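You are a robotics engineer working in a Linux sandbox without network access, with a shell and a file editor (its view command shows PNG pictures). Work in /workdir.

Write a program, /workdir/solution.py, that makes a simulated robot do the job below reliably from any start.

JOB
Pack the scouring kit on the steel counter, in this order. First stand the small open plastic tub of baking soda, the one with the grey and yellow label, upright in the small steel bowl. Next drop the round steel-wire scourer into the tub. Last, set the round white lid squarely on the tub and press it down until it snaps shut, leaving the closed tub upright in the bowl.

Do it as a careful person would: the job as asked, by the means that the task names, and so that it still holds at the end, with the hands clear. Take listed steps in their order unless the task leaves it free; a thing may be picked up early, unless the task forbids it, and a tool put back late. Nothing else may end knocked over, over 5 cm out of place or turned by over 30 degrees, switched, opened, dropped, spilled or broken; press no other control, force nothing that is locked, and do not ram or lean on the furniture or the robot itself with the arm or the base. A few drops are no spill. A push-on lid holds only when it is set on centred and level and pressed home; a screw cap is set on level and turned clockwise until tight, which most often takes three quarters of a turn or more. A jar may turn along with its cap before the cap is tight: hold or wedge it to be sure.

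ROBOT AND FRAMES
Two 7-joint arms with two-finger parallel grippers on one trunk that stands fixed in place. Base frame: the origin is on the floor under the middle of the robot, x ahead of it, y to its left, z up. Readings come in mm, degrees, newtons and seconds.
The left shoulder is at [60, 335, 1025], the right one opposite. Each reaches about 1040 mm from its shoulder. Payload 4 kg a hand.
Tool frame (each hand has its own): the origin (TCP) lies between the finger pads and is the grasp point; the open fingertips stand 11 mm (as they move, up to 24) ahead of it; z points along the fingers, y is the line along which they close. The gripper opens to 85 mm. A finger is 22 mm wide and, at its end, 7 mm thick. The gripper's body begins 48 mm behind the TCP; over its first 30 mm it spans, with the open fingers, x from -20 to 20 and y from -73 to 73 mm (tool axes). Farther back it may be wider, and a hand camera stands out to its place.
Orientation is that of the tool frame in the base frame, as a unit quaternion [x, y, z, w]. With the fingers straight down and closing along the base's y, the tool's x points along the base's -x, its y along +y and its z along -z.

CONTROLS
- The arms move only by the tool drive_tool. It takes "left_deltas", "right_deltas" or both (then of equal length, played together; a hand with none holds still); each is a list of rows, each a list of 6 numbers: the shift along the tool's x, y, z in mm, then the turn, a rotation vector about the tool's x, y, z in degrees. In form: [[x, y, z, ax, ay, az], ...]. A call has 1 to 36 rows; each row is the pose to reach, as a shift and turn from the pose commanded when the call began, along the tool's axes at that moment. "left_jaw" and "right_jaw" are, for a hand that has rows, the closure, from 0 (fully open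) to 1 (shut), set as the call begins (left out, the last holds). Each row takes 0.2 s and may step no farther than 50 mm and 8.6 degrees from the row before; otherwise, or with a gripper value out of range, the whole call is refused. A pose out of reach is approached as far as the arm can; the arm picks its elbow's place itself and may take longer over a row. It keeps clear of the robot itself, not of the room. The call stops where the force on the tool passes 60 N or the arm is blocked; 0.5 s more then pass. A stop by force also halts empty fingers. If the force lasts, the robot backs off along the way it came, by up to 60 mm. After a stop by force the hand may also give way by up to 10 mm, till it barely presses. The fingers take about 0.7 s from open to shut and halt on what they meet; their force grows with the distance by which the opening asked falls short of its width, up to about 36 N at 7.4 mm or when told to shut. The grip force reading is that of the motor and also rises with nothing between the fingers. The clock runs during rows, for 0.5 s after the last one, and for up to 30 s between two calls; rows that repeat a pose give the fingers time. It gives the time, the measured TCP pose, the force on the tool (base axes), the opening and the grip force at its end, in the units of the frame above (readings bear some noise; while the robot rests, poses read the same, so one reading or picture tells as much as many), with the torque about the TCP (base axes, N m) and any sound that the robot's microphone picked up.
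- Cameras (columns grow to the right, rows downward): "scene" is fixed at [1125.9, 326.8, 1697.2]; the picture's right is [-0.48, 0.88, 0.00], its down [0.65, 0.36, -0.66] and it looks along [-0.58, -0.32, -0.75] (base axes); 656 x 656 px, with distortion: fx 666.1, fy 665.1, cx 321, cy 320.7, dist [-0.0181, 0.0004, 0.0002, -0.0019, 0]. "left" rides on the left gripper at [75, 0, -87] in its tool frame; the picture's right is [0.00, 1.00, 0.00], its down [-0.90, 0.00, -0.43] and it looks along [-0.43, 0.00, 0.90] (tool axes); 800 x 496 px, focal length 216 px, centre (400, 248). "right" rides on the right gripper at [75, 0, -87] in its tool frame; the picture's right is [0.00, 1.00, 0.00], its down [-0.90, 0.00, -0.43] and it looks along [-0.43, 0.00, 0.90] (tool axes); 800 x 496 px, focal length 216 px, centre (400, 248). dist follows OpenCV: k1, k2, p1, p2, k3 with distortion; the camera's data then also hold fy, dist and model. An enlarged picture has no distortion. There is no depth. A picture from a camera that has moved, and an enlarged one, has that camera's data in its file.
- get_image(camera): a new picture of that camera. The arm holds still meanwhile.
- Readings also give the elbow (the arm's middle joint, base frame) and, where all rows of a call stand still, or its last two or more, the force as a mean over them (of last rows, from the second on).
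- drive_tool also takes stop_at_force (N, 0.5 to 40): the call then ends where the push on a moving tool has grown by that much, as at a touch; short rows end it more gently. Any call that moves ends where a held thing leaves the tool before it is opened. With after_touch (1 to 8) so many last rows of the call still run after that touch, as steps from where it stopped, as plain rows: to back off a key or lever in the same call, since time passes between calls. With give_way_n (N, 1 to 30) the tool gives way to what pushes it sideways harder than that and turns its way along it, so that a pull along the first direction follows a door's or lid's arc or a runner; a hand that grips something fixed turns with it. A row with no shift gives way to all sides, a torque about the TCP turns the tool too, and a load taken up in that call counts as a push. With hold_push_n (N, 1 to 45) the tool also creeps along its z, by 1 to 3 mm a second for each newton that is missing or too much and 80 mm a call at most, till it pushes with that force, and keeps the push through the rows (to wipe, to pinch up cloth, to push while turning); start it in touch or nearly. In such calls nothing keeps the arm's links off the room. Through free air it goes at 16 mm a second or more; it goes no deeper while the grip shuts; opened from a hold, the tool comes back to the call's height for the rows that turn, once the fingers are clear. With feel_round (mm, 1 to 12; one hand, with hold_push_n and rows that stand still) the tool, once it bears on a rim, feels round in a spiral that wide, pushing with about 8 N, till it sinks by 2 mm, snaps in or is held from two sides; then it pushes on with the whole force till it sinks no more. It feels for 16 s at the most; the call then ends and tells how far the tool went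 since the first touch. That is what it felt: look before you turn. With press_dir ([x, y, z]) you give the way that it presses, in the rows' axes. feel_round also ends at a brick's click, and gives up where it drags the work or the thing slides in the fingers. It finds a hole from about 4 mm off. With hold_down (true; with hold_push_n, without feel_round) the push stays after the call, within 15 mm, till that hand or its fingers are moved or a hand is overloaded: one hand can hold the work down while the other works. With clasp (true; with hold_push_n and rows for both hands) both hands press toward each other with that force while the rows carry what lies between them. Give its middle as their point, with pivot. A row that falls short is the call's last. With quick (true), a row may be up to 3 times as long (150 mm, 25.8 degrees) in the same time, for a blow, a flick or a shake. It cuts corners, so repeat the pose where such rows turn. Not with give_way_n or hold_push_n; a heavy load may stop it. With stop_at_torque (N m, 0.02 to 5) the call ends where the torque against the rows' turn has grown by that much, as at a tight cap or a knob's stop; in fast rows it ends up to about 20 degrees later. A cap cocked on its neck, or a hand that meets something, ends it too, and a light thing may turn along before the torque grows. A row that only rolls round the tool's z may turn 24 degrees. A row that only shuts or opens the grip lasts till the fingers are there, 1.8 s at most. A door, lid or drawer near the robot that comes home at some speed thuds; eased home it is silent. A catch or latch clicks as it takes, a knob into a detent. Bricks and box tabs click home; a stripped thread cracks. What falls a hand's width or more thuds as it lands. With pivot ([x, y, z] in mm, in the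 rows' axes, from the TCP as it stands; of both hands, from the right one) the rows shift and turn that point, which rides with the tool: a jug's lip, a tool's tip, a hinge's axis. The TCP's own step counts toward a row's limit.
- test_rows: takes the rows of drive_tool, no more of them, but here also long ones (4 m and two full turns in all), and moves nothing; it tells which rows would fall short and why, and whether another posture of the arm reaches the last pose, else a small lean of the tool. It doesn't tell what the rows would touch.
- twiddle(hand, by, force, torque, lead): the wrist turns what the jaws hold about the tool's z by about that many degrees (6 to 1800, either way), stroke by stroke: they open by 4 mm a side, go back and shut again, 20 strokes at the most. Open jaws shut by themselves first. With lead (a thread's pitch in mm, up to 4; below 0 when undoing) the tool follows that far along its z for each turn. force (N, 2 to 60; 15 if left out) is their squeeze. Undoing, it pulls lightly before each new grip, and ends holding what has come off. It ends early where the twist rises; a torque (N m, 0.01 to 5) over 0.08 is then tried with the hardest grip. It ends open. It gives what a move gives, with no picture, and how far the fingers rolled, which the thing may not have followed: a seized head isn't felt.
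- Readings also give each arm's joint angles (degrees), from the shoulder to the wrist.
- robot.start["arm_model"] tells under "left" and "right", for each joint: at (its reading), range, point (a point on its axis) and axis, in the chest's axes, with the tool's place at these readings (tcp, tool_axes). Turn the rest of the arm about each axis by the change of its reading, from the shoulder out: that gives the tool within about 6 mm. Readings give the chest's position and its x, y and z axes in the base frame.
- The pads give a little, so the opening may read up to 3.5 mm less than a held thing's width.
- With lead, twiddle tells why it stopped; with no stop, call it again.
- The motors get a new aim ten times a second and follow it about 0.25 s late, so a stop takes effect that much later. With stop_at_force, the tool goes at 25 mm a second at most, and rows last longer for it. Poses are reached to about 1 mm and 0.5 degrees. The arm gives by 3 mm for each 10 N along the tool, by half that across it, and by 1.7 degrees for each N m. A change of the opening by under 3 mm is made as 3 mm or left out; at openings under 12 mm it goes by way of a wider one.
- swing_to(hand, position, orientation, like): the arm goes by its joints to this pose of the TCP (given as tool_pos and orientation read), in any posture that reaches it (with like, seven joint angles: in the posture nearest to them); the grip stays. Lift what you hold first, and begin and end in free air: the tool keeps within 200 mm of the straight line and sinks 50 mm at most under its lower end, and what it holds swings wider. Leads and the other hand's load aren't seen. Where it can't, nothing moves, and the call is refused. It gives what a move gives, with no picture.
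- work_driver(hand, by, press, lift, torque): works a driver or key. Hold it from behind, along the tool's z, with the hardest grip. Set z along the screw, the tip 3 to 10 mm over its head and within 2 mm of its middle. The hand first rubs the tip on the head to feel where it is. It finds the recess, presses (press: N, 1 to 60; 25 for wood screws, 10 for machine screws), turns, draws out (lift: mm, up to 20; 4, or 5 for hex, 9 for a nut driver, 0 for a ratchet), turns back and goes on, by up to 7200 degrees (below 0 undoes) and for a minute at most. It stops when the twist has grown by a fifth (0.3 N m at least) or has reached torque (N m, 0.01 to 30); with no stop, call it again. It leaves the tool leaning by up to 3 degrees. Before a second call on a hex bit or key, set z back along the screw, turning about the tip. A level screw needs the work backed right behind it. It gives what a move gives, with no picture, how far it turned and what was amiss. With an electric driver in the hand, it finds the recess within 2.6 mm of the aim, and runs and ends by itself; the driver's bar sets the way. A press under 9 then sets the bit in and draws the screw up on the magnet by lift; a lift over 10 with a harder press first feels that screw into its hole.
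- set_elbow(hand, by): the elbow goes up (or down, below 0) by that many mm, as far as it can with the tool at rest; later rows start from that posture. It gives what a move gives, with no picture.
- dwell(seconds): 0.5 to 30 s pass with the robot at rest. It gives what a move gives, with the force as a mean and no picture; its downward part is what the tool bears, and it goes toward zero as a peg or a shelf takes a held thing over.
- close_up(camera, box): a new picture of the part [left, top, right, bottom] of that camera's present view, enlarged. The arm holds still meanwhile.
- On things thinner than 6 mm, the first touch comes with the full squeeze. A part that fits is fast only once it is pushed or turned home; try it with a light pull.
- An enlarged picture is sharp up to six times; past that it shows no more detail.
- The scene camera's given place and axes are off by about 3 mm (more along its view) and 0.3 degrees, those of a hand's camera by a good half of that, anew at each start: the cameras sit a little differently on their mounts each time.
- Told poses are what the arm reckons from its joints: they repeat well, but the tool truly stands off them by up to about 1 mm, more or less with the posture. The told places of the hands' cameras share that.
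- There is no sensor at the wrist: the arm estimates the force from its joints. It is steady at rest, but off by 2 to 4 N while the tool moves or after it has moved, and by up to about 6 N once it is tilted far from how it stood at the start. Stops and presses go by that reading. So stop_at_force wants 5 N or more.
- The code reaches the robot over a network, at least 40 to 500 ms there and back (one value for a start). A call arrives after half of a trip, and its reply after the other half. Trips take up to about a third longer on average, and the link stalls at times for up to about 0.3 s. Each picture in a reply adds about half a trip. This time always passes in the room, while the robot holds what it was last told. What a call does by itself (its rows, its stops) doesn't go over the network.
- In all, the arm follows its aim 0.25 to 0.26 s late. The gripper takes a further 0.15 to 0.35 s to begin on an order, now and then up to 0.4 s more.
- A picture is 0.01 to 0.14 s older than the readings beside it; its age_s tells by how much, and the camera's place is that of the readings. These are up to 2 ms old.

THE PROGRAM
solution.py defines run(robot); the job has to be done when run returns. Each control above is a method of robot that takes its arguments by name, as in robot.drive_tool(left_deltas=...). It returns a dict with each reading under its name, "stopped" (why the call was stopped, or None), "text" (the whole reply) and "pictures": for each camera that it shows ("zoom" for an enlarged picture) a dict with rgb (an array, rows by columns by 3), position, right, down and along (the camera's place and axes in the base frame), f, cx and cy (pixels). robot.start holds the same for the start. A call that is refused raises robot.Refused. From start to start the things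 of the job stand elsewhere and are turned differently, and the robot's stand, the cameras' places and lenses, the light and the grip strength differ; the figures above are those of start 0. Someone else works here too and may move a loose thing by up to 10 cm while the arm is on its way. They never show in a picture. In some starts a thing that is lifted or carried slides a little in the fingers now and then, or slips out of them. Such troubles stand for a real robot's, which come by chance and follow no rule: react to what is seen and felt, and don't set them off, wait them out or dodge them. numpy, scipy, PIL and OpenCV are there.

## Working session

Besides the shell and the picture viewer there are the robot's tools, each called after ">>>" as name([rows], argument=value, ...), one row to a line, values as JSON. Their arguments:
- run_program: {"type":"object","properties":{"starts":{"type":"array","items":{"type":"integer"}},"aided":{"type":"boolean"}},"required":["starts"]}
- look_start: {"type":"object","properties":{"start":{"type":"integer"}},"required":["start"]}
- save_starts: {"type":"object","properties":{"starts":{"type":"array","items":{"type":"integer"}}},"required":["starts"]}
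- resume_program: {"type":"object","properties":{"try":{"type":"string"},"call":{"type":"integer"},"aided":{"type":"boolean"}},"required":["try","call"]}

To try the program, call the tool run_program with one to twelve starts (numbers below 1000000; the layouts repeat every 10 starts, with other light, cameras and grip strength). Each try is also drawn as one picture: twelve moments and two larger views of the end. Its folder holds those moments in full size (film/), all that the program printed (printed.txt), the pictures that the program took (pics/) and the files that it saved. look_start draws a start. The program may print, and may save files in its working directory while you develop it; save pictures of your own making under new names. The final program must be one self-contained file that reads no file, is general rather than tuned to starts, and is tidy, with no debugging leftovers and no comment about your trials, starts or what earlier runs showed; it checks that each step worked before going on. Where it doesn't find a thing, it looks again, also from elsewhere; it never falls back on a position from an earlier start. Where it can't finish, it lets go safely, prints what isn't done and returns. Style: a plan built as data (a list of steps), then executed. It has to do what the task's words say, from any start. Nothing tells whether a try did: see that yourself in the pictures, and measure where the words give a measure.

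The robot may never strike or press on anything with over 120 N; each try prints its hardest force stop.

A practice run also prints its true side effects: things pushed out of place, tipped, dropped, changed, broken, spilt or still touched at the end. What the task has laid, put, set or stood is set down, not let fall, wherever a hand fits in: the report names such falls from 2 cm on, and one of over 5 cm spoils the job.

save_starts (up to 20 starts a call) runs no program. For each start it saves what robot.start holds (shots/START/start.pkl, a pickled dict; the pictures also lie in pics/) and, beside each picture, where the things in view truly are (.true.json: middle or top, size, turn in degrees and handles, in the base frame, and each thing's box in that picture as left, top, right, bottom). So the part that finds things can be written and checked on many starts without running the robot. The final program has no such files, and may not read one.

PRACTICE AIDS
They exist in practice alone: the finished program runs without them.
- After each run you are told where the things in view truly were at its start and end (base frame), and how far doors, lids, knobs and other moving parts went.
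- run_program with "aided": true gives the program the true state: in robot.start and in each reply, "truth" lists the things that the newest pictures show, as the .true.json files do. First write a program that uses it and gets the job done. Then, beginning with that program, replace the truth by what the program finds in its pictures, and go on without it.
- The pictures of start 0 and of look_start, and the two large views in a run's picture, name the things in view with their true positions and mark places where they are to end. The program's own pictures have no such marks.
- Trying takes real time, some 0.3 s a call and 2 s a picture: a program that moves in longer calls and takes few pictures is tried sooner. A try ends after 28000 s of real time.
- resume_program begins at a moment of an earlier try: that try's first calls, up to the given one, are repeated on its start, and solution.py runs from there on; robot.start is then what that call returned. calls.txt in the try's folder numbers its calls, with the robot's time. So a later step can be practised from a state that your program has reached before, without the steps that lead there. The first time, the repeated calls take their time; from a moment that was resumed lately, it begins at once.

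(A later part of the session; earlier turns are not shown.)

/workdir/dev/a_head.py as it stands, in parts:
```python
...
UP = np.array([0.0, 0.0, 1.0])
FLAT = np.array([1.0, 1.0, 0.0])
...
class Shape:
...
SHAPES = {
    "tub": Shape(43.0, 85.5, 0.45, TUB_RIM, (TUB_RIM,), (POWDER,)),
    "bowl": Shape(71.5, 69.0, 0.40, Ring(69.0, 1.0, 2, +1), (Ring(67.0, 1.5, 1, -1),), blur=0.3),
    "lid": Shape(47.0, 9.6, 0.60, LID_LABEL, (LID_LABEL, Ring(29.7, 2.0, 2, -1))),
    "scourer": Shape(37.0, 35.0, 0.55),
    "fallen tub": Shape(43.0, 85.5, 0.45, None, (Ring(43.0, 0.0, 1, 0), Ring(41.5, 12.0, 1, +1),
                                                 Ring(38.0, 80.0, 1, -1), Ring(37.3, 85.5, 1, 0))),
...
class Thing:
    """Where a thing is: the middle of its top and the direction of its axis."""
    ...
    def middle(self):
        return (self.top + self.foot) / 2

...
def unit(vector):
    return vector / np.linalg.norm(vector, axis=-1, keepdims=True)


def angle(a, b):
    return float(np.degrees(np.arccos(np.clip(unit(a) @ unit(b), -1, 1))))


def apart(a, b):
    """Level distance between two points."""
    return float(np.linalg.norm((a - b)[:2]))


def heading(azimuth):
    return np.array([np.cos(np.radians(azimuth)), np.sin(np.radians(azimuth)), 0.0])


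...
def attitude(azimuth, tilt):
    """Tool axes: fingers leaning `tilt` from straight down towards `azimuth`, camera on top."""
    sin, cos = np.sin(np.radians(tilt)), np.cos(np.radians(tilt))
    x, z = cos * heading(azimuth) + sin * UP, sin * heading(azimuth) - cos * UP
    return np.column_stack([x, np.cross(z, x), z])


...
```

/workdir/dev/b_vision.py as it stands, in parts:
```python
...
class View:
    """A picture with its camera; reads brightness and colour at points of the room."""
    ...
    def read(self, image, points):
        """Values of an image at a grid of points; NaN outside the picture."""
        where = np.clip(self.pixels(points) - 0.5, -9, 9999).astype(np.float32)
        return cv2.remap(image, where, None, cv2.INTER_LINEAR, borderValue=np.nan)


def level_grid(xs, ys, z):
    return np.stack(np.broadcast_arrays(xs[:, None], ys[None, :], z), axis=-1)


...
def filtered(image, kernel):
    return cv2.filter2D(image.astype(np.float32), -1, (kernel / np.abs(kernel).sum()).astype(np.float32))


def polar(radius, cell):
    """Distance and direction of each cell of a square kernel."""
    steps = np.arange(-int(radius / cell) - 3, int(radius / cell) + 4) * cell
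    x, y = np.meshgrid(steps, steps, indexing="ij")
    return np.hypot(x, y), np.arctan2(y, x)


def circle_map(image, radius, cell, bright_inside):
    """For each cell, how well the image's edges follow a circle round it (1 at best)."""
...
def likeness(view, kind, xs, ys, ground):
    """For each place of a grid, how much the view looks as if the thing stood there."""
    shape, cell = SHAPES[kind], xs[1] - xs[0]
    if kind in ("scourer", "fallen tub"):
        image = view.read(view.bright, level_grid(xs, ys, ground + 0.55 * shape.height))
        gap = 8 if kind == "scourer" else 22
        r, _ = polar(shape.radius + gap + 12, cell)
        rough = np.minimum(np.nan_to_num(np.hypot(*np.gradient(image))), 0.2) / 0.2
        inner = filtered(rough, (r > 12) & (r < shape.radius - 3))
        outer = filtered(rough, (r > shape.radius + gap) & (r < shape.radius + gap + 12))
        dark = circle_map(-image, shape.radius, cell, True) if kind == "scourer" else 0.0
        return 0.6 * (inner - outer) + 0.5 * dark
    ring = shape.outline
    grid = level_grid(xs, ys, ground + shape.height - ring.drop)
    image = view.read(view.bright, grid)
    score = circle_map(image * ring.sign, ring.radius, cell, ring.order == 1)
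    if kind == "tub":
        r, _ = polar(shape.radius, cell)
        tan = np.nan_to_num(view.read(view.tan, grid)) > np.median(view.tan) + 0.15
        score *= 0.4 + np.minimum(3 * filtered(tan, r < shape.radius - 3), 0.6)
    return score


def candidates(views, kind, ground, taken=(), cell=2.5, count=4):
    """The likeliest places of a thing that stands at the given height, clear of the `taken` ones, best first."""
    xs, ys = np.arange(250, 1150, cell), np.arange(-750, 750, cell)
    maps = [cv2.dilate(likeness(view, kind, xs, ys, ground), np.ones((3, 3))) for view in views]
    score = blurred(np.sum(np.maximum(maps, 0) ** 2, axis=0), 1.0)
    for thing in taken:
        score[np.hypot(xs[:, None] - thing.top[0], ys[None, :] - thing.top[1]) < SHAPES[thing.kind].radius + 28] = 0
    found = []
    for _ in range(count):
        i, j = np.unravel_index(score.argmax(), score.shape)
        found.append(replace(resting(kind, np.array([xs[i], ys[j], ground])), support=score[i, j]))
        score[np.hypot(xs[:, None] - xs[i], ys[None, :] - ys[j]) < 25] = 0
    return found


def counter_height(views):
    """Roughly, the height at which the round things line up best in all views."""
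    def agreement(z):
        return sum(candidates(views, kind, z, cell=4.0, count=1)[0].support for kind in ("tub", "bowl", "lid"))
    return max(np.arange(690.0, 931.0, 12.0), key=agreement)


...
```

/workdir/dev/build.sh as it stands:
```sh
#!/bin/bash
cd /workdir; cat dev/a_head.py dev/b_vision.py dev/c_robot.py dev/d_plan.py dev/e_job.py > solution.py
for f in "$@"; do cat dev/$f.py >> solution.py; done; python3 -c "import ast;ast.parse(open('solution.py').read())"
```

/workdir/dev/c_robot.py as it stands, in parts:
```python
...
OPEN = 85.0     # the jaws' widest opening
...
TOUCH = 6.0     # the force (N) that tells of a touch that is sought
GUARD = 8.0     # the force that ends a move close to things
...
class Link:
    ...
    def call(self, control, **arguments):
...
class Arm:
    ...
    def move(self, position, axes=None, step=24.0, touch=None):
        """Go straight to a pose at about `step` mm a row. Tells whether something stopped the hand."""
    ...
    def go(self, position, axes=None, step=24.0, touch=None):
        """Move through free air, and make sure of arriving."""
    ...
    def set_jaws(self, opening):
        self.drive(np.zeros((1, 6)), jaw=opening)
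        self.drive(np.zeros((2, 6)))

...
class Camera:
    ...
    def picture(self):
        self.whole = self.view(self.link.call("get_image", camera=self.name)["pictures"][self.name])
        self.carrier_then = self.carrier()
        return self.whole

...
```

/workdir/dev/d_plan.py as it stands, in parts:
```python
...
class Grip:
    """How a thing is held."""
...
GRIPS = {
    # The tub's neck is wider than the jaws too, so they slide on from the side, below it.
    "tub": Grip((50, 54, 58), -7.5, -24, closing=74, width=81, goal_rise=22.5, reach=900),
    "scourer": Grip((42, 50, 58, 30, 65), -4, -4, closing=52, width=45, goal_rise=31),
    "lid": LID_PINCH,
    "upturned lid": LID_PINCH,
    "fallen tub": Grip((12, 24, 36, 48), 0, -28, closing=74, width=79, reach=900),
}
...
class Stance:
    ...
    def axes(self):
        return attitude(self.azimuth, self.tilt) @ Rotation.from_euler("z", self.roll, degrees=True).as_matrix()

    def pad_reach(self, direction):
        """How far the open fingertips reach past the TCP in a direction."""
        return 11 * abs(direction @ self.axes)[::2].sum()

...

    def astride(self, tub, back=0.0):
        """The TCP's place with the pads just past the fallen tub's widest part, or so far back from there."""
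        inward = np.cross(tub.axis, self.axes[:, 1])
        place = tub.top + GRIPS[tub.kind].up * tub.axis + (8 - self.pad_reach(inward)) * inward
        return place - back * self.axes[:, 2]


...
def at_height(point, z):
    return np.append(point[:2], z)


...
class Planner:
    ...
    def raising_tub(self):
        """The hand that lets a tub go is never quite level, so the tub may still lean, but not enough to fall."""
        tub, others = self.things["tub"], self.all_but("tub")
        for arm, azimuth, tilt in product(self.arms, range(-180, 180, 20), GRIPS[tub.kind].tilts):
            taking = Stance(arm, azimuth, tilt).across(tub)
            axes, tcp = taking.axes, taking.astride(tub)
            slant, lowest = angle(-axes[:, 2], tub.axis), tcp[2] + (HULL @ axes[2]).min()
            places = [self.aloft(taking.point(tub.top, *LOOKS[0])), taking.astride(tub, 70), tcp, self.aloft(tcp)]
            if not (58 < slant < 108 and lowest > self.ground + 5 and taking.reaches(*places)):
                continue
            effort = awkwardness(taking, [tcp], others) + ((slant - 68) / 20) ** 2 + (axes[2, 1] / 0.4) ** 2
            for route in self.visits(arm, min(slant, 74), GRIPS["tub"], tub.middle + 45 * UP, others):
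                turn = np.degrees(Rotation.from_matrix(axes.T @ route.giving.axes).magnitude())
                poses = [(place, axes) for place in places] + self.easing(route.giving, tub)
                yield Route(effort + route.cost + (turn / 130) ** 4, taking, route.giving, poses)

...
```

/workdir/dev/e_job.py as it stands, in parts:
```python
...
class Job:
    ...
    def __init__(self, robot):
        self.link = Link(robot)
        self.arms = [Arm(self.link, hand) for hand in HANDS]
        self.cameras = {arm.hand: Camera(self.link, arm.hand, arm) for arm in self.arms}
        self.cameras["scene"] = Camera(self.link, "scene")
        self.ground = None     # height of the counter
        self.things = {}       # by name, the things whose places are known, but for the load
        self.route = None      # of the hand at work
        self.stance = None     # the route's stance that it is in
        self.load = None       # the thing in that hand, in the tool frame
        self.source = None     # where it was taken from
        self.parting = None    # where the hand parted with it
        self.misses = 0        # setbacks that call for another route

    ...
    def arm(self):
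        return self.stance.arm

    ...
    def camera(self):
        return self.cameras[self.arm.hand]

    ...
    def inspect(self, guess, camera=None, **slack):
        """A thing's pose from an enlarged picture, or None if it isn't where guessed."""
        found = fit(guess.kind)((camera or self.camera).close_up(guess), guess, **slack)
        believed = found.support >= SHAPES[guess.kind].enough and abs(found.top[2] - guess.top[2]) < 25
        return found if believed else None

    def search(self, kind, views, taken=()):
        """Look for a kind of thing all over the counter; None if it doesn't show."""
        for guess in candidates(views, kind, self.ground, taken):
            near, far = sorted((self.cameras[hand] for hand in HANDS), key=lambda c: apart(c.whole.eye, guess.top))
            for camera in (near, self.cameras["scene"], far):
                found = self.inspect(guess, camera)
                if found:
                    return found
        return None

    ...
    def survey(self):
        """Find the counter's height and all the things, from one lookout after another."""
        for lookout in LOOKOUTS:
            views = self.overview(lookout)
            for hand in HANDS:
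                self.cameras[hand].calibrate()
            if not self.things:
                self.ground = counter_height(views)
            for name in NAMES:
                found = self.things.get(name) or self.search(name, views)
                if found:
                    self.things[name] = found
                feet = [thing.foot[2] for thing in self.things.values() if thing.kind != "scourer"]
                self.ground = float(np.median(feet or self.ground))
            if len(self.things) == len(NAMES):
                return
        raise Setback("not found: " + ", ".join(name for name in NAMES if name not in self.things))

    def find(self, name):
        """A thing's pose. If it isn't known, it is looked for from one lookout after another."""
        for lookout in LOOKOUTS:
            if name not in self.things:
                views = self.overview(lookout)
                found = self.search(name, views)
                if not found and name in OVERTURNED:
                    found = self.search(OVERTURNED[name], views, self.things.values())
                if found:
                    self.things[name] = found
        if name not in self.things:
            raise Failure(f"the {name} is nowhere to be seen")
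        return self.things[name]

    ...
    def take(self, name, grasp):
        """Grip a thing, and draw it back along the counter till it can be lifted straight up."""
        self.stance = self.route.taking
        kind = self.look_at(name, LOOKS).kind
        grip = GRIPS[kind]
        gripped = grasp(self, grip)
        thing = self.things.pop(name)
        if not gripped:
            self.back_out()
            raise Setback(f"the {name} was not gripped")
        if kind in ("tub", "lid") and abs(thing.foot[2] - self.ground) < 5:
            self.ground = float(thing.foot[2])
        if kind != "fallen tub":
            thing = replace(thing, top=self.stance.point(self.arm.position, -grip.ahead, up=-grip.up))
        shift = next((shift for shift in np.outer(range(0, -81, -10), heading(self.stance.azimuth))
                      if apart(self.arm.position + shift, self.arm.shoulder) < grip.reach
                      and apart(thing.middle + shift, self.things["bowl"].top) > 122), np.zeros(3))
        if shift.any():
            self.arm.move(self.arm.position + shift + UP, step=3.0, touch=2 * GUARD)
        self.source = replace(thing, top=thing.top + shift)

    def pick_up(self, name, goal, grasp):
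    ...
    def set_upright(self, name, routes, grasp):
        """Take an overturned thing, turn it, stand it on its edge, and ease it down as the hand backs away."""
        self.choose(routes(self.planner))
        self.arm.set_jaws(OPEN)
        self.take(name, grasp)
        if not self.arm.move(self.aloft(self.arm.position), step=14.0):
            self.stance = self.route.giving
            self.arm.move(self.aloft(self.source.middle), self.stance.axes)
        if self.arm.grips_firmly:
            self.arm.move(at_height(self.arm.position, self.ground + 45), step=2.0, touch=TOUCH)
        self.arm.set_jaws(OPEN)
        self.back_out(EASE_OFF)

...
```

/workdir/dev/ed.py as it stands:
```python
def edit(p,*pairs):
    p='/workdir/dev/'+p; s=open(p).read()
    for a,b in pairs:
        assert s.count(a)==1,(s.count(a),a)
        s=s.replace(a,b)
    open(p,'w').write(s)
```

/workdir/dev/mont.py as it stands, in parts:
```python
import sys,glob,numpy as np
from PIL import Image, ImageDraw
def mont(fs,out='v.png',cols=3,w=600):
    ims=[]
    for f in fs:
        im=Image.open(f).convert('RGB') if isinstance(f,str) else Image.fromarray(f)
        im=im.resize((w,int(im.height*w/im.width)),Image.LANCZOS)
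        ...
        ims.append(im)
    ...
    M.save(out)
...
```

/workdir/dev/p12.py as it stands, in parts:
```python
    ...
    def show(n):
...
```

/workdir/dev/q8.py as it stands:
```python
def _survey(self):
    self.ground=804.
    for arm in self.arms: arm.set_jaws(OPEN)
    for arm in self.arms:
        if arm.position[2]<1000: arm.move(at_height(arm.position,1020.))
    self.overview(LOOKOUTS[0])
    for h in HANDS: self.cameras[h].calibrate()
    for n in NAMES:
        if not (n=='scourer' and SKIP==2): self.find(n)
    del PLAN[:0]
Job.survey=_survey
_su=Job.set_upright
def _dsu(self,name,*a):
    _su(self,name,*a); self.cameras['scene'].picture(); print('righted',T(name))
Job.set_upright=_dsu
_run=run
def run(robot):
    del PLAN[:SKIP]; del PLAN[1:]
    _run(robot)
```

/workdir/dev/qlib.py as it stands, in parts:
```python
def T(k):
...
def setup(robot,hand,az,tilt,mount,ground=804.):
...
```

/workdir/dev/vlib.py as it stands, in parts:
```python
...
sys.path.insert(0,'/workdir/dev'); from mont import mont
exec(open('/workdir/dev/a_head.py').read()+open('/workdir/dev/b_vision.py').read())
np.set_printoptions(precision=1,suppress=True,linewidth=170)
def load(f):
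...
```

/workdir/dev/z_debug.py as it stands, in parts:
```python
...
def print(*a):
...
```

View /workdir/v.png

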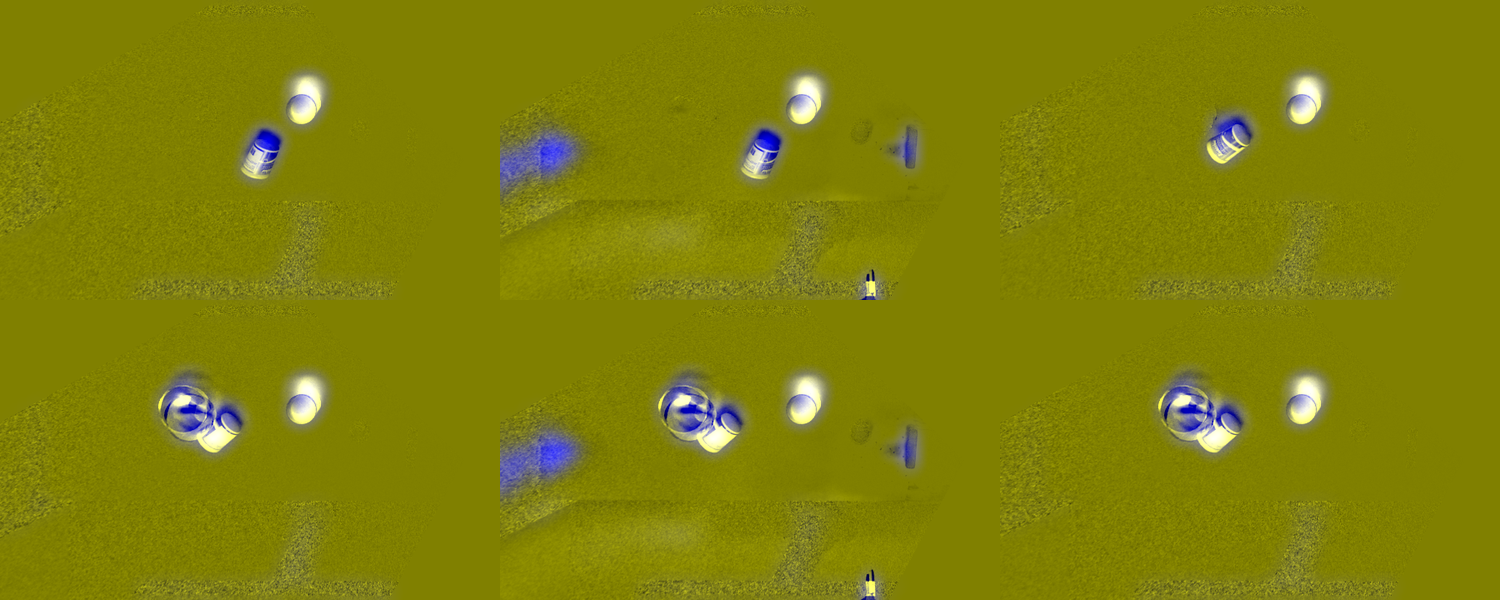

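```bash
cd /workdir && python3 - <<'E'
import sys; sys.path.insert(0,'dev')
from ed import edit
edit('b_vision.py',
('''        gap = 8 if kind == "scourer" else 22
        r, _ = polar(shape.radius + gap + 12, cell)
        rough = np.minimum(np.nan_to_num(np.hypot(*np.gradient(image))), 0.2) / 0.2
        inner = filtered(rough, (r > 12) & (r < shape.radius - 3))
        outer = filtered(rough, (r > shape.radius + gap) & (r < shape.radius + gap + 12))
        dark = circle_map(-image, shape.radius, cell, True) if kind == "scourer" else 0.0
        return 0.6 * (inner - outer) + 0.5 * dark
''','''        r, _ = polar(shape.radius + 20, cell)
        rough = np.minimum(np.nan_to_num(np.hypot(*np.gradient(image))), 0.2) / 0.2
        inner = filtered(rough, (r > 12) & (r < shape.radius - 3))
        if kind == "fallen tub":
            return inner
        outer = filtered(rough, (r > shape.radius + 8) & (r < shape.radius + 20))
        return 0.6 * (inner - outer) + 0.5 * circle_map(-image, shape.radius, cell, True)
'''),
('''def candidates(views, kind, ground, taken=(), cell=2.5, count=4):
    """The likeliest places of a thing that stands at the given height, clear of the `taken` ones, best first."""
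''','''def novelty(now, before, kind, xs, ys, ground):
    """For each place of a grid, the share of a thing's outline in which a fixed camera's view has changed."""
    shape = SHAPES[kind]
    grid = level_grid(xs, ys, ground + shape.height / 2)
    changed = abs(np.nan_to_num(now.read(now.bright, grid) - before.read(before.bright, grid))) > 0.12
    return filtered(changed, polar(shape.radius, xs[1] - xs[0])[0] < shape.radius)


def candidates(views, kind, ground, taken=(), before=None, cell=2.5, count=4):
    """The likeliest places of a thing on the counter, best first.

    They lie clear of the `taken` things, and rather where the last view differs from the one `before`.
    """
'''),
('''    for thing in taken:
''','''    if before:
        score *= 0.05 + novelty(views[-1], before, kind, xs, ys, ground) ** 2
    for thing in taken:
'''),
('''ys[None, :] - ys[j]) < 25] = 0''','''ys[None, :] - ys[j]) < (40 if before else 25)] = 0'''))
edit('a_head.py',('"fallen tub": Shape(43.0, 85.5, 0.45,','"fallen tub": Shape(43.0, 85.5, 0.53,'))
edit('e_job.py',
('''        self.ground = None     # height of the counter
''','''        self.untouched = None  # the scene before the job
        self.ground = None     # height of the counter
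'''),
('''    def search(self, kind, views, taken=()):
        """Look for a kind of thing all over the counter; None if it doesn't show."""
        for guess in candidates(views, kind, self.ground, taken):''','''    def search(self, kind, views, *hints):
        """Look for a kind of thing all over the counter; None if it doesn't show."""
        for guess in candidates(views, kind, self.ground, *hints):'''),
('''                self.ground = counter_height(views)
''','''                self.untouched, self.ground = views[-1], counter_height(views)
'''),
('views, self.things.values())','views, self.things.values(), self.untouched)'))
E
cat > dev/t18.py <<'E'
exec(open('/workdir/dev/vlib.py').read())
ref=load('runs/028_start27/pics/007_scene.png')
taken=[Thing('bowl',np.array([798,170,873.])),Thing('lid',np.array([624,300,813.]))]
for n,c in [(62,(671,-31)),(96,(671,-31)),(129,(671,-31)),(199,(717,64)),(246,(750,93)),(276,(750,93)),(318,(750,93))]:
    vs=[load(f'runs/035_start27/pics/{n+k:03d}_{s}.png') for k,s in ((-2,'left'),(-1,'right'),(0,'scene'))]
    print(n,[(tuple(map(int,t.middle[:2]-c)),round(float(t.support),2)) for t in candidates(vs,'fallen tub',804.,taken,ref)])
import os
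ref=load(sorted(glob.glob('runs/026_start27/pics/*_scene.png'))[1])
taken=[Thing('bowl',np.array([794,170,873.]))]
for f in sorted(glob.glob('runs/026_start27/pics/*_scene.png'))[2:8]:
    n=int(f[-13:-10])
    try: vs=[load(f'runs/026_start27/pics/{n+k:03d}_{s}.png') for k,s in ((-2,'left'),(-1,'right'),(0,'scene'))]
    except Exception as e: continue
    for r in (None,ref): print(n,[(tuple(map(int,t.middle[:2]-(712,266))),round(float(t.support),2)) for t in candidates(vs,'upturned lid',804.,taken,r)])
E
python3 dev/t18.py
```

```text
62 [((34, -16), 0.7), ((-1, 3), 0.55), ((-1, -36), 0.21), ((-41, 3), 0.18)]
96 [((16, -1), 0.69), ((-23, 6), 0.5), ((49, -26), 0.47), ((11, -41), 0.29)]
129 [((24, -16), 0.74), ((-13, -1), 0.56), ((-8, -41), 0.35), ((59, -36), 0.3)]
199 [((-4, 8), 0.6), ((23, -21), 0.47), ((38, 16), 0.35), ((-19, -29), 0.18)]
246 [((-17, 2), 0.33), ((30, -30), 0.27), ((135, 127), 0.14), ((-42, 34), 0.11)]
276 [((-12, -3), 0.33), ((27, -30), 0.32), ((-40, 27), 0.14), ((137, 122), 0.12)]
318 [((-17, 2), 0.33), ((27, -30), 0.26), ((135, 127), 0.13), ((-42, 34), 0.11)]
137 [((-2, -6), 1.08), ((0, 19), 0.35), ((-269, -448), 0.29), ((-457, 99), 0.19)]
137 [((-2, -6), 0.57), ((-454, -76), 0.17), ((-169, 61), 0.15), ((-449, 21), 0.15)]
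153 [((-2, -3), 1.05), ((145, -18), 0.45), ((-17, -23), 0.3), ((-424, -268), 0.25)]
153 [((-4, -3), 0.51), ((143, -16), 0.06), ((-267, -446), 0.02), ((-444, -448), 0.01)]
168 [((0, -3), 1.05), ((115, 9), 0.43), ((-7, -28), 0.32), ((-14, 16), 0.28)]
168 [((0, -3), 0.53), ((113, 1), 0.08), ((-27, 354), 0.05), ((-59, 461), 0.03)]
183 [((-4, -3), 0.73), ((-274, -448), 0.41), ((-374, -151), 0.25), ((15, -18), 0.24)]
183 [((-4, -6), 0.2), ((-142, -411), 0.07), ((-137, -458), 0.06), ((-49, -463), 0.06)]
195 [((-4, -1), 0.73), ((-272, -446), 0.3), ((15, -16), 0.28), ((15, -948), 0.24)]
195 [((-4, -3), 0.21), ((-107, -283), 0.08), ((-142, -413), 0.07), ((-137, -366), 0.06)]
210 [((-2, -3), 1.05), ((145, -18), 0.44), ((-424, -276), 0.34), ((-22, -18), 0.24)]
210 [((-4, -6), 0.52), ((145, -18), 0.06), ((-424, -276), 0.02), ((-272, -448), 0.02)]
```

```bash
cd /workdir && python3 - <<'E'
import sys; sys.path.insert(0,'dev')
from ed import edit
edit('d_plan.py',
('''    def astride(self, tub, back=0.0):
        """The TCP's place with the pads just past the fallen tub's widest part, or so far back from there."""
        inward = np.cross(tub.axis, self.axes[:, 1])
        place = tub.top + GRIPS[tub.kind].up * tub.axis + (8 - self.pad_reach(inward)) * inward
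        return place - back * self.axes[:, 2]
''','''    def slant(self, tub):
        return angle(-self.axes[:, 2], tub.axis)

    def astride(self, tub, back=0.0):
        """The TCP's place with a fallen tub as deep in the jaws as the palm allows, or so far back from there."""
        depth = (3 - abs(self.slant(tub) - 93) / 3) * np.cross(tub.axis, self.axes[:, 1])
        return tub.top + GRIPS[tub.kind].up * tub.axis + depth - back * self.axes[:, 2]
'''),
('slant, lowest = angle(-axes[:, 2], tub.axis), tcp','slant, lowest = taking.slant(tub), tcp'),
('((slant - 68) / 20) ** 2','((slant - 85) / 12) ** 2'),
('Grip((12, 24, 36, 48), 0, -28','Grip((0, 12, 24, 36, 48), 0, -28'))
E
cat > dev/q10.py <<'E'
def run(robot):
    job=setup(robot,'left',-33.75,50,[74.5,-0.9,-87.4]); arm=job.arm
    arm.go(np.array([700.,-20.,969.]),attitude(-20,30))
    arm.go(np.array([700.,-20.,930.]),attitude(-20,-2))
    A=Rotation.from_euler('z',ROLL,degrees=True).as_matrix()@attitude(-20,-2)
    arm.go(arm.position,A)
    axis=heading(-20+ROLL)
    A=Rotation.from_rotvec(np.cross(UP,axis)*14,degrees=True).as_matrix()@A
    arm.move(arm.position,A)
    arm.move(at_height(arm.position,850.),step=2.0,touch=TOUCH)
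    arm.set_jaws(OPEN); arm.move(arm.position-30*A[:,2]-20*axis+20*UP,step=3.); arm.move(at_height(arm.position,1000.))
    job.link.call('dwell',seconds=3); job.cameras['scene'].picture(); print(T('tub'))
E
echo "ROLL=0" > dev/k.py; dev/build.sh z_debug qlib k q10
```

```text
(no output)
```

>>> resume_program(try="034_start37", call=35, aided=true)

```text
start 37: the program crashed; ended at 64 s after 4 calls; force stops 0; side effects: tub tipped; tub is still touched; picture: runs/038_start37/film.png
truly, at the start (base frame, mm): baking soda tub middle [827.0, -165.0, 847.0], turned 49.0 degrees; small steel bowl middle [798.0, 170.0, 839.0], turned -80.0 degrees; steel scourer middle [741.0, -327.0, 822.0], turned -34.0 degrees
truly, at the end (base frame, mm): baking soda tub middle [693.0, -17.0, 918.0], turned 65.0 degrees; small steel bowl middle [798.0, 170.0, 839.0], turned -80.0 degrees; steel scourer middle [741.0, -327.0, 822.0], turned -34.0 degrees; lid middle [624.0, 300.0, 809.0], turned -90.0 degrees
Traceback (most recent call last):
  File "solution.py", line 1373, in run
    arm.go(np.array([700.,-20.,930.]),attitude(-20,-2))
    ~~~~~~^^^^^^^^^^^^^^^^^^^^^^^^^^^^^^^^^^^^^^^^^^^^^
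  File "solution.py", line 544, in go
    raise Setback(f"the {self.hand} hand fell short of its aim")
<run_path>.Setback: the left hand fell short of its aim
```

```bash
cd /workdir && sed -i 's/700.,-20.,969./660.,60.,969./; s/700.,-20.,930./660.,60.,915./' dev/q10.py; dev/build.sh z_debug qlib k q10
```

```text
(no output)
```

>>> resume_program(try="034_start37", call=35, aided=true)

```text
start 37: the program ran to its end; ended at 82 s after 12 calls; force stops 0; side effects: tub tipped; picture: runs/039_start37/film.png
truly, at the start (base frame, mm): baking soda tub middle [827.0, -165.0, 847.0], turned 49.0 degrees; small steel bowl middle [798.0, 170.0, 839.0], turned -80.0 degrees; steel scourer middle [741.0, -327.0, 822.0], turned -34.0 degrees
truly, at the end (base frame, mm): baking soda tub middle [684.0, 54.0, 844.0], turned 72.0 degrees; small steel bowl middle [798.0, 170.0, 839.0], turned -80.0 degrees; steel scourer middle [741.0, -327.0, 822.0], turned -34.0 degrees; lid middle [624.0, 300.0, 809.0], turned -90.0 degrees
([684.0, 54.0, 844.0], 86)
```

```bash
cd /workdir && sed -i "s/for n in NAMES:/for n in ('bowl','scourer','lid','tub'):/" dev/q8.py && sed -i 's/^def run(robot):/TRIES=5\ndef run(robot):/' dev/q8.py && dev/build.sh z_debug qlib k0 q8; tail -1 runs/039_start37/calls.txt
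```

```text
47 82.5 s get_image
```

>>> resume_program(try="039_start37", call=47, aided=true)

```text
start 37: the program ran to its end; ended at 231 s after 117 calls; force stops 0; side effects: none; picture: runs/040_start37/film.png
truly, at the start (base frame, mm): baking soda tub middle [827.0, -165.0, 847.0], turned 49.0 degrees; small steel bowl middle [798.0, 170.0, 839.0], turned -80.0 degrees; steel scourer middle [741.0, -327.0, 822.0], turned -34.0 degrees
truly, at the end (base frame, mm): baking soda tub middle [791.0, 170.0, 853.0], turned 89.0 degrees; small steel bowl middle [791.0, 170.0, 839.0], turned -82.0 degrees; steel scourer middle [741.0, -327.0, 822.0], turned -34.0 degrees
Setting the fallen tub right.
righted ([683.0, 54.0, 847.0], 0)
END snap False ('tub', [791.0, 170.0, 853.0], 1) ('bowl', [791.0, 170.0, 839.0], 0) ('lid', [624.0, 300.0, 809.0], 0)
```

```bash
cd /workdir; grep -vE "see tub 0\.[0-4]|see fallen tub 0\.[0-2]" runs/040_start37/log.txt | cut -c1-150 | sed -n 3,24p; python3 dev/mont.py 4 400 runs/040_start37/film/0[2-9]*.png
```

```text
   [16] see bowl 0.88 [794.3 171.4 841.3] lean [ 0. -0.] err [-3.7  1.4  2.3] tilt 0 
   [20] see scourer 0.91 [ 742.  -325.5  821.5] lean [0. 0.] err [ 1.   1.5 -0.5] tilt 0 
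   [24] see lid 1.00 [624.9 300.3 806.8] lean [ 0. -0.] err [ 0.9  0.3 -2.2] tilt 0 
   [29] see tub 0.82 [623.9 223.7 819.8] lean [-0.  0.] err [-60.1 169.7 -24.2] tilt 86 
   [33] see tub 0.91 [607.8 261.7 802.5] lean [-0. -0.] err [-76.2 207.7 -41.5] tilt 86 
   [40] see fallen tub 0.33 [435.3 779.9 844.3] lean -12 err [-248.7  725.9    0.3] tilt 86 
   [43] see fallen tub 0.77 [683.6  55.3 844.3] lean -18 err [-0.4  1.3  0.3] tilt 86 
Setting the fallen tub right.
 [46] route right [80.  24.  95.3] [33.8 74.   0. ] cost 1.6 ground 804.0
   [50] see fallen tub 0.89 [684.4  54.7 844.3] lean -18 err [0.4 0.7 0.3] tilt 86 
   [52] see fallen tub 0.86 [684.2  54.7 844.3] lean -18 err [0.2 0.7 0.3] tilt 86 
   [54] see fallen tub 0.80 [684.   54.7 844.3] lean -18 err [-0.   0.7  0.3] tilt 86 
  82.0 34.6 -90.0 80
   [62] stop [685.7, 54.8, 866.1] F [-2.5, 2.7, -2.8] w 82.0 34.1 the force on the tool changed by as much 
righted ([683.0, 54.0, 847.0], 0)
   [74] see tub 1.00 [682.1  54.9 847.9] lean [0. 0.] err [-0.9  0.9  0.9] tilt 0 
 [77] route left [-11.2  50.    0. ] [-11.2  50.    0. ] cost 0.5 ground 804.0
   [81] see bowl 1.00 [796.9 169.7 839.3] lean [ 0. -0.] err [-1.1 -0.3  0.3] tilt 0 
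   [83] see tub 1.00 [682.3  53.6 847.2] lean [ 0.3 -0.1] err [-0.7 -0.4  0.2] tilt 0 
   [86] see tub 0.93 [682.7  53.5 847.3] lean [-0.  -0.1] err [-0.3 -0.5  0.3] tilt 0 
   [88] see tub 1.00 [682.5  53.7 846.6] lean [ 0.3 -0.2] err [-0.5 -0.3 -0.4] tilt 0 
   [90] see tub 0.94 [682.5  53.8 846.5] lean [1.1 0.2] err [-0.5 -0.2 -0.5] tilt 0 
```

View /workdir/v.png

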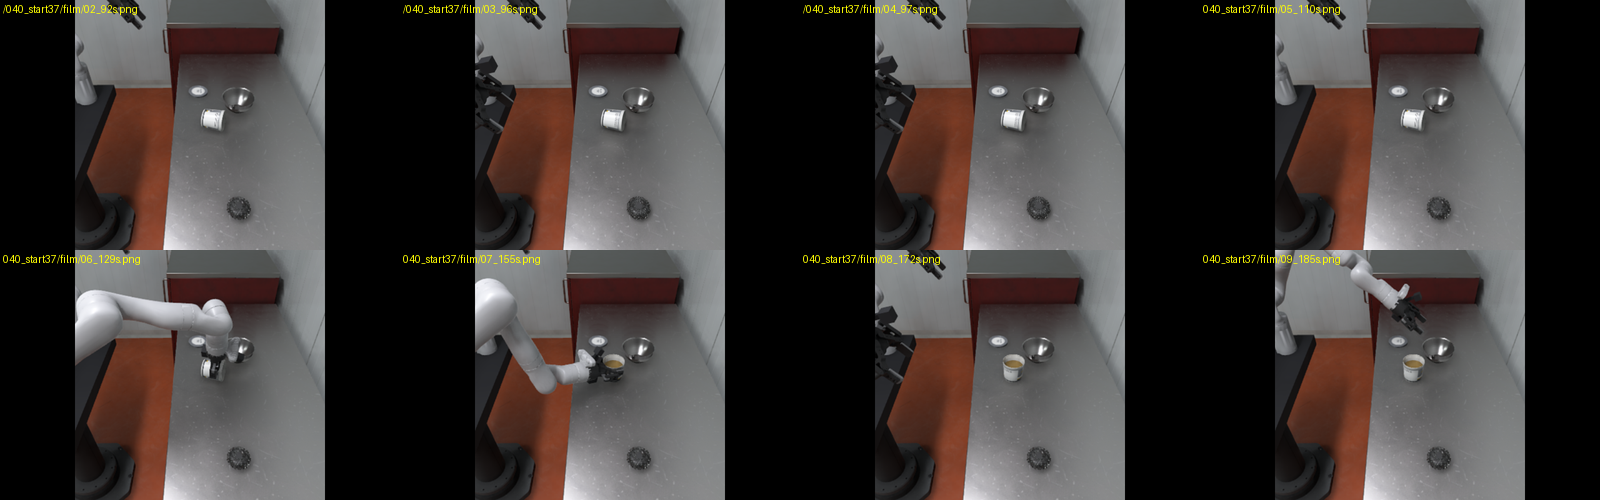

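```bash
cd /workdir && python3 - <<'E'
import sys; sys.path.insert(0,'dev')
from ed import edit
edit('b_vision.py',
('''def candidates(views, kind, ground, taken=(), before=None, cell=2.5, count=4):
    """The likeliest places of a thing on the counter, best first.

    They lie clear of the `taken` things, and rather where the last view differs from the one `before`.
    """
''','''def candidates(views, kind, ground, before=None, cell=2.5, count=4):
    """The likeliest places of a thing, best first; rather where the last view differs from the one `before`."""
'''),
('''    for thing in taken:
        score[np.hypot(xs[:, None] - thing.top[0], ys[None, :] - thing.top[1]) < SHAPES[thing.kind].radius + 28] = 0
''',''))
edit('e_job.py',
('''    def search(self, kind, views, *hints):
        """Look for a kind of thing all over the counter; None if it doesn't show."""
        for guess in candidates(views, kind, self.ground, *hints):''','''    def mistaken(self, found, eye):
        """The white rims of the tub and the lid can pass for each other, nearer or farther along the sight line."""
        rims = [self.things[name].top for name in ("tub", "lid") if name in self.things]
        return found.kind not in ("bowl", "scourer") and any(angle(found.top - eye, rim - eye) < 1.5 for rim in rims)

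    def search(self, kind, views, before=None):
        """Look for a kind of thing all over the counter; None if it doesn't show."""
        for guess in candidates(views, kind, self.ground, before):'''),
('''                found = self.inspect(guess, camera)
                if found:''','''                found = self.inspect(guess, camera)
                if found and not self.mistaken(found, camera.whole.eye):'''),
('views, self.things.values(), self.untouched)','views, self.untouched)'))
E
python3 - <<'E'
import re
s=open('/workdir/dev/q8.py').read()
s=s.replace("    for n in ('bowl'","""    import json; from PIL import Image
    d=json.load(open(REF+'.json')); d['rgb']=np.array(Image.open(REF+'.png').convert('RGB')); self.untouched=View(d)
    for n in ('bowl'""")
open('/workdir/dev/q8.py','w').write(s)
E
echo "REF='/workdir/runs/028_start27/pics/007_scene'" > dev/k.py; dev/build.sh z_debug qlib k k0 q8
```

```text
(no output)
```

>>> resume_program(try="028_start27", call=34, aided=true)

```text
start 27: the program ran to its end; ended at 190 s after 84 calls; force stops 0; side effects: tub tipped; picture: runs/041_start27/film.png
truly, at the start (base frame, mm): baking soda tub middle [827.0, -165.0, 847.0], turned 49.0 degrees; small steel bowl middle [798.0, 170.0, 839.0], turned -80.0 degrees; steel scourer middle [741.0, -327.0, 822.0], turned -34.0 degrees; lid middle [624.0, 300.0, 809.0], turned -90.0 degrees
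truly, at the end (base frame, mm): baking soda tub middle [880.0, -117.0, 844.0], turned 72.0 degrees; small steel bowl middle [798.0, 170.0, 839.0], turned -80.0 degrees; steel scourer middle [741.0, -327.0, 822.0], turned -34.0 degrees
Setting the fallen tub right.
righted ([880.0, -117.0, 844.0], 86)
Setting the fallen tub right.
Trying again to stand the tub in the bowl: no hand reaches there.
Setting the fallen tub right.
Trying again to stand the tub in the bowl: no hand reaches there.
Setting the fallen tub right.
Trying again to stand the tub in the bowl: no hand reaches there.
Setting the fallen tub right.
Trying again to stand the tub in the bowl: no hand reaches there.
Not done (too many tries): stand the tub in the bowl
END snap False ('tub', [880.0, -117.0, 844.0], 86) ('bowl', [798.0, 170.0, 839.0], 0) ('lid', [624.0, 300.0, 809.0], 0)
```

```bash
cd /workdir && grep -vE "see tub 0\.[0-4]|see fallen tub 0\.[0-2]" runs/041_start27/log.txt | cut -c1-150 | sed -n 3,22p; sed -n '92,108p' runs/041_start27/calls.txt | tr '\n' ';'
```

```text
   [16] see bowl 0.88 [794.2 170.5 842.7] lean [-0. -0.] err [-3.8  0.5  3.7] tilt 0 
   [20] see scourer 0.90 [ 743.  -329.   821.5] lean [0. 0.] err [ 2.  -2.  -0.5] tilt 0 
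   [24] see lid 1.00 [625.7 299.6 807.3] lean [-0.  0.] err [ 1.7 -0.4 -1.7] tilt 0 
   [40] see fallen tub 0.92 [671.9 -31.6 844.3] lean 156 err [ 0.9 -0.6  0.3] tilt 86 
Setting the fallen tub right.
 [43] route right [-60.    0.  144.4] [56.2 74.   0. ] cost 1.8 ground 804.0
   [47] see fallen tub 0.78 [671.3 -30.6 844.3] lean 155 err [0.3 0.4 0.3] tilt 86 
   [49] see fallen tub 0.75 [671.3 -31.2 844.3] lean 156 err [ 0.3 -0.2  0.3] tilt 86 
   [51] see fallen tub 0.85 [671.7 -31.8 844.3] lean 155 err [ 0.7 -0.8  0.3] tilt 86 
  81.5 18.9 -90.0 -60
   [58] stop [663.0, -26.6, 969.8] F [-0.1, 3.2, -1.6] w 74.1 0.2 the held thing left the tool; the comman thud
righted ([880.0, -117.0, 844.0], 86)
   [70] see tub 0.82 [650.3 251.9 818.2] lean [0. 0.] err [-229.7  368.9  -25.8] tilt 86 
   [77] see tub 0.90 [611.4 259.6 802.3] lean [-0. -0.] err [-268.6  376.6  -41.7] tilt 86 
   [81] see fallen tub 0.73 [ 882.  -118.2  844.3] lean -13 err [ 2.  -1.2  0.3] tilt 86 
Setting the fallen tub right.
Trying again to stand the tub in the bowl: no hand reaches there.
Setting the fallen tub right.
Trying again to stand the tub in the bowl: no hand reaches there.
Setting the fallen tub right.
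92 150.3 s drive_tool;93 151.7 s drive_tool;94 153.0 s drive_tool;95 157.4 s drive_tool;96 157.7 s get_image;97 159.6 s drive_tool;98 167.1 s swing_to;99 170.3 s swing_to;100 170.6 s get_image;101 171.1 s get_image;102 171.6 s get_image;103 172.4 s close_up;104 173.2 s close_up;105 173.9 s close_up;106 174.7 s close_up;107 175.4 s close_up;108 176.2 s close_up;
```

```bash
cd /workdir; sed -i 's/Grip((0, 12, 24, 36, 48), 0, -28, closing=74, width=79/Grip((0, 12, 24, 36, 48), 0, -48, closing=68, width=75/' dev/d_plan.py; sed -i 's/self.ground + 45), step=2.0, touch=TOUCH/self.ground + 33), step=2.0, touch=TOUCH/' dev/e_job.py; sed -i 's/^TRIES=5/TRIES=3/' dev/q8.py; dev/build.sh z_debug qlib k k0 q8
```

```text
(no output)
```

>>> resume_program(try="028_start27", call=34, aided=true)

```text
start 27: the program ran to its end; ended at 308 s after 139 calls; force stops 0; side effects: none; picture: runs/042_start27/film.png
truly, at the start (base frame, mm): baking soda tub middle [827.0, -165.0, 847.0], turned 49.0 degrees; small steel bowl middle [798.0, 170.0, 839.0], turned -80.0 degrees; steel scourer middle [741.0, -327.0, 822.0], turned -34.0 degrees; lid middle [624.0, 300.0, 809.0], turned -90.0 degrees
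truly, at the end (base frame, mm): baking soda tub middle [793.0, 171.0, 853.0], turned -70.0 degrees; small steel bowl middle [793.0, 171.0, 839.0], turned -80.0 degrees; steel scourer middle [741.0, -327.0, 822.0], turned -34.0 degrees
Setting the fallen tub right.
righted ([671.0, -29.0, 847.0], 0)
Trying again to stand the tub in the bowl: the tub slipped out of the fingers.
Not done (too many tries): stand the tub in the bowl
END snap False ('tub', [793.0, 171.0, 853.0], 1) ('bowl', [793.0, 171.0, 839.0], 0) ('lid', [624.0, 300.0, 809.0], 0)
```

```bash
cd /workdir && grep -vE "see tub 0\.[0-4]|see fallen tub 0\.[0-2]" runs/042_start27/log.txt | cut -c1-150 | sed -n 7,42p
```

```text
   [40] see fallen tub 0.92 [671.9 -31.1 844.3] lean 156 err [ 0.9 -0.1  0.3] tilt 86 
Setting the fallen tub right.
 [43] route right [ 60.   12.  -94.6] [56.2 74.   0. ] cost 1.8 ground 804.0
   [47] see fallen tub 0.88 [671.7 -31.1 844.3] lean 156 err [ 0.7 -0.1  0.3] tilt 86 
   [49] see fallen tub 0.80 [672.1 -30.7 844.3] lean 155 err [1.1 0.3 0.3] tilt 86 
   [51] see fallen tub 0.83 [671.9 -30.9 844.3] lean 156 err [0.9 0.1 0.3] tilt 86 
  80.3 26.5 -90.0 60
   [59] stop [671.6, -30.0, 846.3] F [-1.9, 0.0, -6.8] w 79.7 27.1 the force on the tool changed by as much 
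righted ([671.0, -29.0, 847.0], 0)
   [71] see tub 1.00 [671.4 -31.5 849.7] lean [-0.1 -0. ] err [ 0.4 -2.5  2.7] tilt 0 
 [74] route left [-33.8  50.    0. ] [-11.2  50.    0. ] cost 0.6 ground 804.0
   [78] see bowl 0.99 [796.7 169.3 839.1] lean [-0. -0.] err [-1.3 -0.7  0.1] tilt 0 
   [80] see tub 1.00 [670.5 -29.9 847.2] lean [0.1 0. ] err [-0.5 -0.9  0.2] tilt 0 
   [83] see tub 0.88 [670.4 -29.4 847.2] lean [0.1 0. ] err [-0.6 -0.4  0.2] tilt 0 
   [85] see tub 0.98 [670.6 -29.4 846.9] lean [ 0.4 -0.2] err [-0.4 -0.4 -0.1] tilt 0 
   [87] see tub 0.91 [670.3 -29.4 846.3] lean [1.5 0.1] err [-0.7 -0.4 -0.7] tilt 0 
  83.1 21.7 -90.0 -33.75
   [93] stop [665.5, -25.6, 938.0] F [0.3, -0.8, 1.3] w 74.4 0.1 the held thing left the tool; the comman 
Trying again to stand the tub in the bowl: the tub slipped out of the fingers.
   [102] see tub 1.00 [666.7 -25.8 849.4] lean [-0.1 -0. ] err [-0.3 -1.8  2.4] tilt 0 
 [105] route left [-33.8  50.    0. ] [-11.2  50.    0. ] cost 0.6 ground 803.5
   [109] see bowl 1.00 [797.1 169.2 839.6] lean [-0. -0.] err [-0.9 -0.8  0.6] tilt 0 
   [111] see tub 1.00 [665.9 -25.  847.1] lean [0.2 0.1] err [-1.1 -1.   0.1] tilt 0 
   [114] see tub 0.88 [666.2 -24.  846.4] lean [0. 0.] err [-0.8  0.  -0.6] tilt 0 
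   [116] see tub 0.97 [666.1 -24.4 846.7] lean [ 0.4 -0.2] err [-0.9 -0.4 -0.3] tilt 0 
   [118] see tub 0.93 [666.  -24.3 846.3] lean [1.4 0. ] err [-1.  -0.3 -0.7] tilt 0 
  82.8 21.1 -90.0 -33.75
   [125] see tub 0.82 [667.2 -24.1 948.1] lean [1.4 0.2] err [-0.8 -0.1 -0.9] tilt 0 
     load [ 7.  -0.4 23.2] w 82.8 gf 21.8
   [127] see tub 0.85 [797.7 169.6 946.9] lean [-0.4 -0.7] err [-0.3  0.6 -1.1] tilt 1 
     load [ 6.5  0.6 23.4] w 82.8 gf 21.2
   [129] see tub 0.88 [797.2 168.4 868.2] lean [-0.1 -0.3] err [-0.8 -0.6 -0.8] tilt 1 
     load [ 6.7  0.3 23.5] w 82.8 gf 21.5
   see_bowl
   [130] see bowl 0.57 [797.4 167.2 843. ] lean [-0. -0.] err [-0.6 -2.8  4. ] tilt 0 
   [132] stop [791.1, 170.7, 871.9] F [0.3, -1.8, -1.5] w 82.8 21.4 the force on the tool changed by as much 
```

```bash
cd /workdir; python3 - <<'E'
import sys; sys.path.insert(0,'dev')
from ed import edit
edit('e_job.py',
('''        """Grip a thing, and draw it back along the counter till it can be lifted straight up."""''','''        """Grip a thing, ready to be lifted."""'''),
('''        shift = next((shift for shift in np.outer(range(0, -81, -10), heading(self.stance.azimuth))
                      if apart(self.arm.position + shift, self.arm.shoulder) < grip.reach
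                      and apart(thing.middle + shift, self.things["bowl"].top) > 122), np.zeros(3))
        if shift.any():
            self.arm.move(self.arm.position + shift + UP, step=3.0, touch=2 * GUARD)
        self.source = replace(thing, top=thing.top + shift)
''','''        self.source = replace(thing, top=thing.top + self.draw_clear(thing, grip.reach))

    def draw_clear(self, thing, reach):
        """Slide a gripped thing out from under the bowl's rim and to within the arm's reach. Gives the shift."""
        outward, inward = FLAT * (thing.middle - self.things["bowl"].top), FLAT * (self.arm.shoulder - thing.middle)
        shift = np.clip(122 - np.linalg.norm(outward), 0, 30) * unit(outward)
        shift += np.clip(np.linalg.norm(inward) - reach, 0, 100) * unit(inward)
        if shift.any():
            self.arm.move(self.arm.position + shift + UP, step=3.0, touch=2 * GUARD)
        return shift
'''))
edit('d_plan.py',('closing=68, width=75, reach=900','closing=68, width=75, reach=790'),('58 < slant < 108','58 < slant < 128'),
('goal_rise=22.5, reach=900','goal_rise=22.5, reach=905'),
('''        """The hand that lets a tub go is never quite level, so the tub may still lean, but not enough to fall."""''',
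'''        """The hand that lets a tub go is never quite level, so the tub may still lean a little."""'''))
E
cat dev/t17.py | tail -22; grep -n "lid" runs/026_start27/log.txt | sed -n 1,14p | cut -c1-130; sed -n 96,104p runs/026_start27/calls.txt; ls runs/026_start27/pics | grep scene.png | head -3
```

```text
exec(''.join(open(f'/workdir/dev/{f}.py').read() for f in 'a_head b_vision c_robot d_plan'.split()))
import time
np.set_printoptions(precision=0,suppress=True)
class L: readings={'chest position':[0,0,1025]}
arms=[Arm(L,h) for h in HANDS]
LAY=[((787,-154),(851,103),(667,-2),(675,300)),((802,-23),(534,158),(649,-311),(600,334)),((797,-9),(808,171),(540,-329),(539,300)),((654,-219),(810,90),(670,-90),(513,200)),((693,85),(865,295),(824,-186),(685,250)),((620,0),(763,-36),(762,-475),(668,200)),((968,-35),(771,132),(814,-54),(744,300)),((827,-165),(798,170),(741,-327),(624,300)),((712,-172),(762,263),(421,-304),(518,250)),((731,-91),(928,161),(853,-106),(639,250))]
def best(g):
    r=min(g,key=lambda r:r.cost,default=None)
    return r and f"{r.taking.arm.hand[0]}{r.taking.azimuth:.0f}/{r.taking.tilt}>{r.giving.azimuth:.0f}/{r.giving.tilt:.0f} c{r.cost:.1f}"
if __name__=='__main__':
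  for lay in LAY:
    th={k:resting(k,np.array([*p,804.])) for k,p in zip(('tub','bowl','scourer','lid'),lay)}
    P=Planner(arms,th,804,0); out=[best(P.carrying('tub','bowl'))]
    th['tub']=Thing('tub',th['bowl'].top+22.5*UP); out.append(best(P.carrying('scourer','tub'))); del th['scourer']
    out+= [best(P.carrying('lid','tub')),best(P.pressing(th['tub'].top+6*UP)),best(P.turning_lid())]; print(out)
  for xy in ((620,0),(700,-100),(780,0),(850,0),(900,-50),(820,200)):
    t0=time.time()
    print(xy,[best(Planner(arms,{'tub':fallen_tub(np.array([*xy,844.3]),a)},804,0).raising_tub()) for a in range(0,360,45)],round(time.time()-t0))
5:   [10] see lid 1.00 [625.6 299.7 806.8] lean [-0.  0.] err [ 1.6 -0.3 -2.2] tilt 0 
41: [84] stance ('lid', 'tub') right 56.25 60 ground 807.3 joints [ 42.  42.  18.  74. -36.  26.  31.]
42:   [88] see lid 1.00 [625.7 299.7 807.6] lean [-0.1 -0.1] err [ 1.7 -0.3 -1.4] tilt 0 
43:   [91] see lid 1.00 [625.3 299.5 808.7] lean [-0.1 -0.1] err [ 1.3 -0.5 -0.3] tilt 0 
44:   [93] see lid 1.00 [625.2 299.8 808.9] lean [-0.1 -0.1] err [ 1.2 -0.2 -0.1] tilt 0 
45:   [98] see lid 1.00 [628.3 304.2 960.5] lean [-0.1 -0.2] err [ 0.3  0.2 -0.5] tilt 0 
48:Trying again to snap the lid onto the tub: the right hand was stopped: stopped in row 8 (right hand): the held thing left the t
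49:   [100] see lid 0.51 [766.6 152.4 941.4] lean [-1.9 -0.7] err [  54.6 -113.6  127.4] tilt 174 
50:   [104] see lid 0.42 [760.5 144.2 940.9] lean [-2. -1.] err [  48.5 -121.8  126.9] tilt 174 
51:   [106] see lid 0.44 [781.4 138.5 941.2] lean [-1.  -0.2] err [  69.4 -127.5  127.2] tilt 174 
52:   [108] see lid 0.32 [765.5 169.4 935.2] lean [-0.1  4.8] err [ 53.5 -96.6 121.2] tilt 174 
53:   [112] see lid 0.10 [742.7 304.9 810.2] lean [0. 0.] err [30.7 38.9 -3.8] tilt 174 
54:   [113] see lid 0.20 [723.3 250.8 835.7] lean [-0. -0.] err [ 11.3 -15.2  21.7] tilt 174 
55:   [114] see lid 0.15 [710.1 268.3 821.8] lean [ 0. -0.] err [-1.9  2.3  7.8] tilt 174 
96 189.9 s drive_tool
97 193.1 s drive_tool
98 193.4 s close_up
99 196.0 s drive_tool
100 196.3 s close_up
101 198.3 s drive_tool
102 199.7 s drive_tool
103 201.0 s drive_tool
104 201.4 s close_up
000_scene.png
007_scene.png
137_scene.png
```

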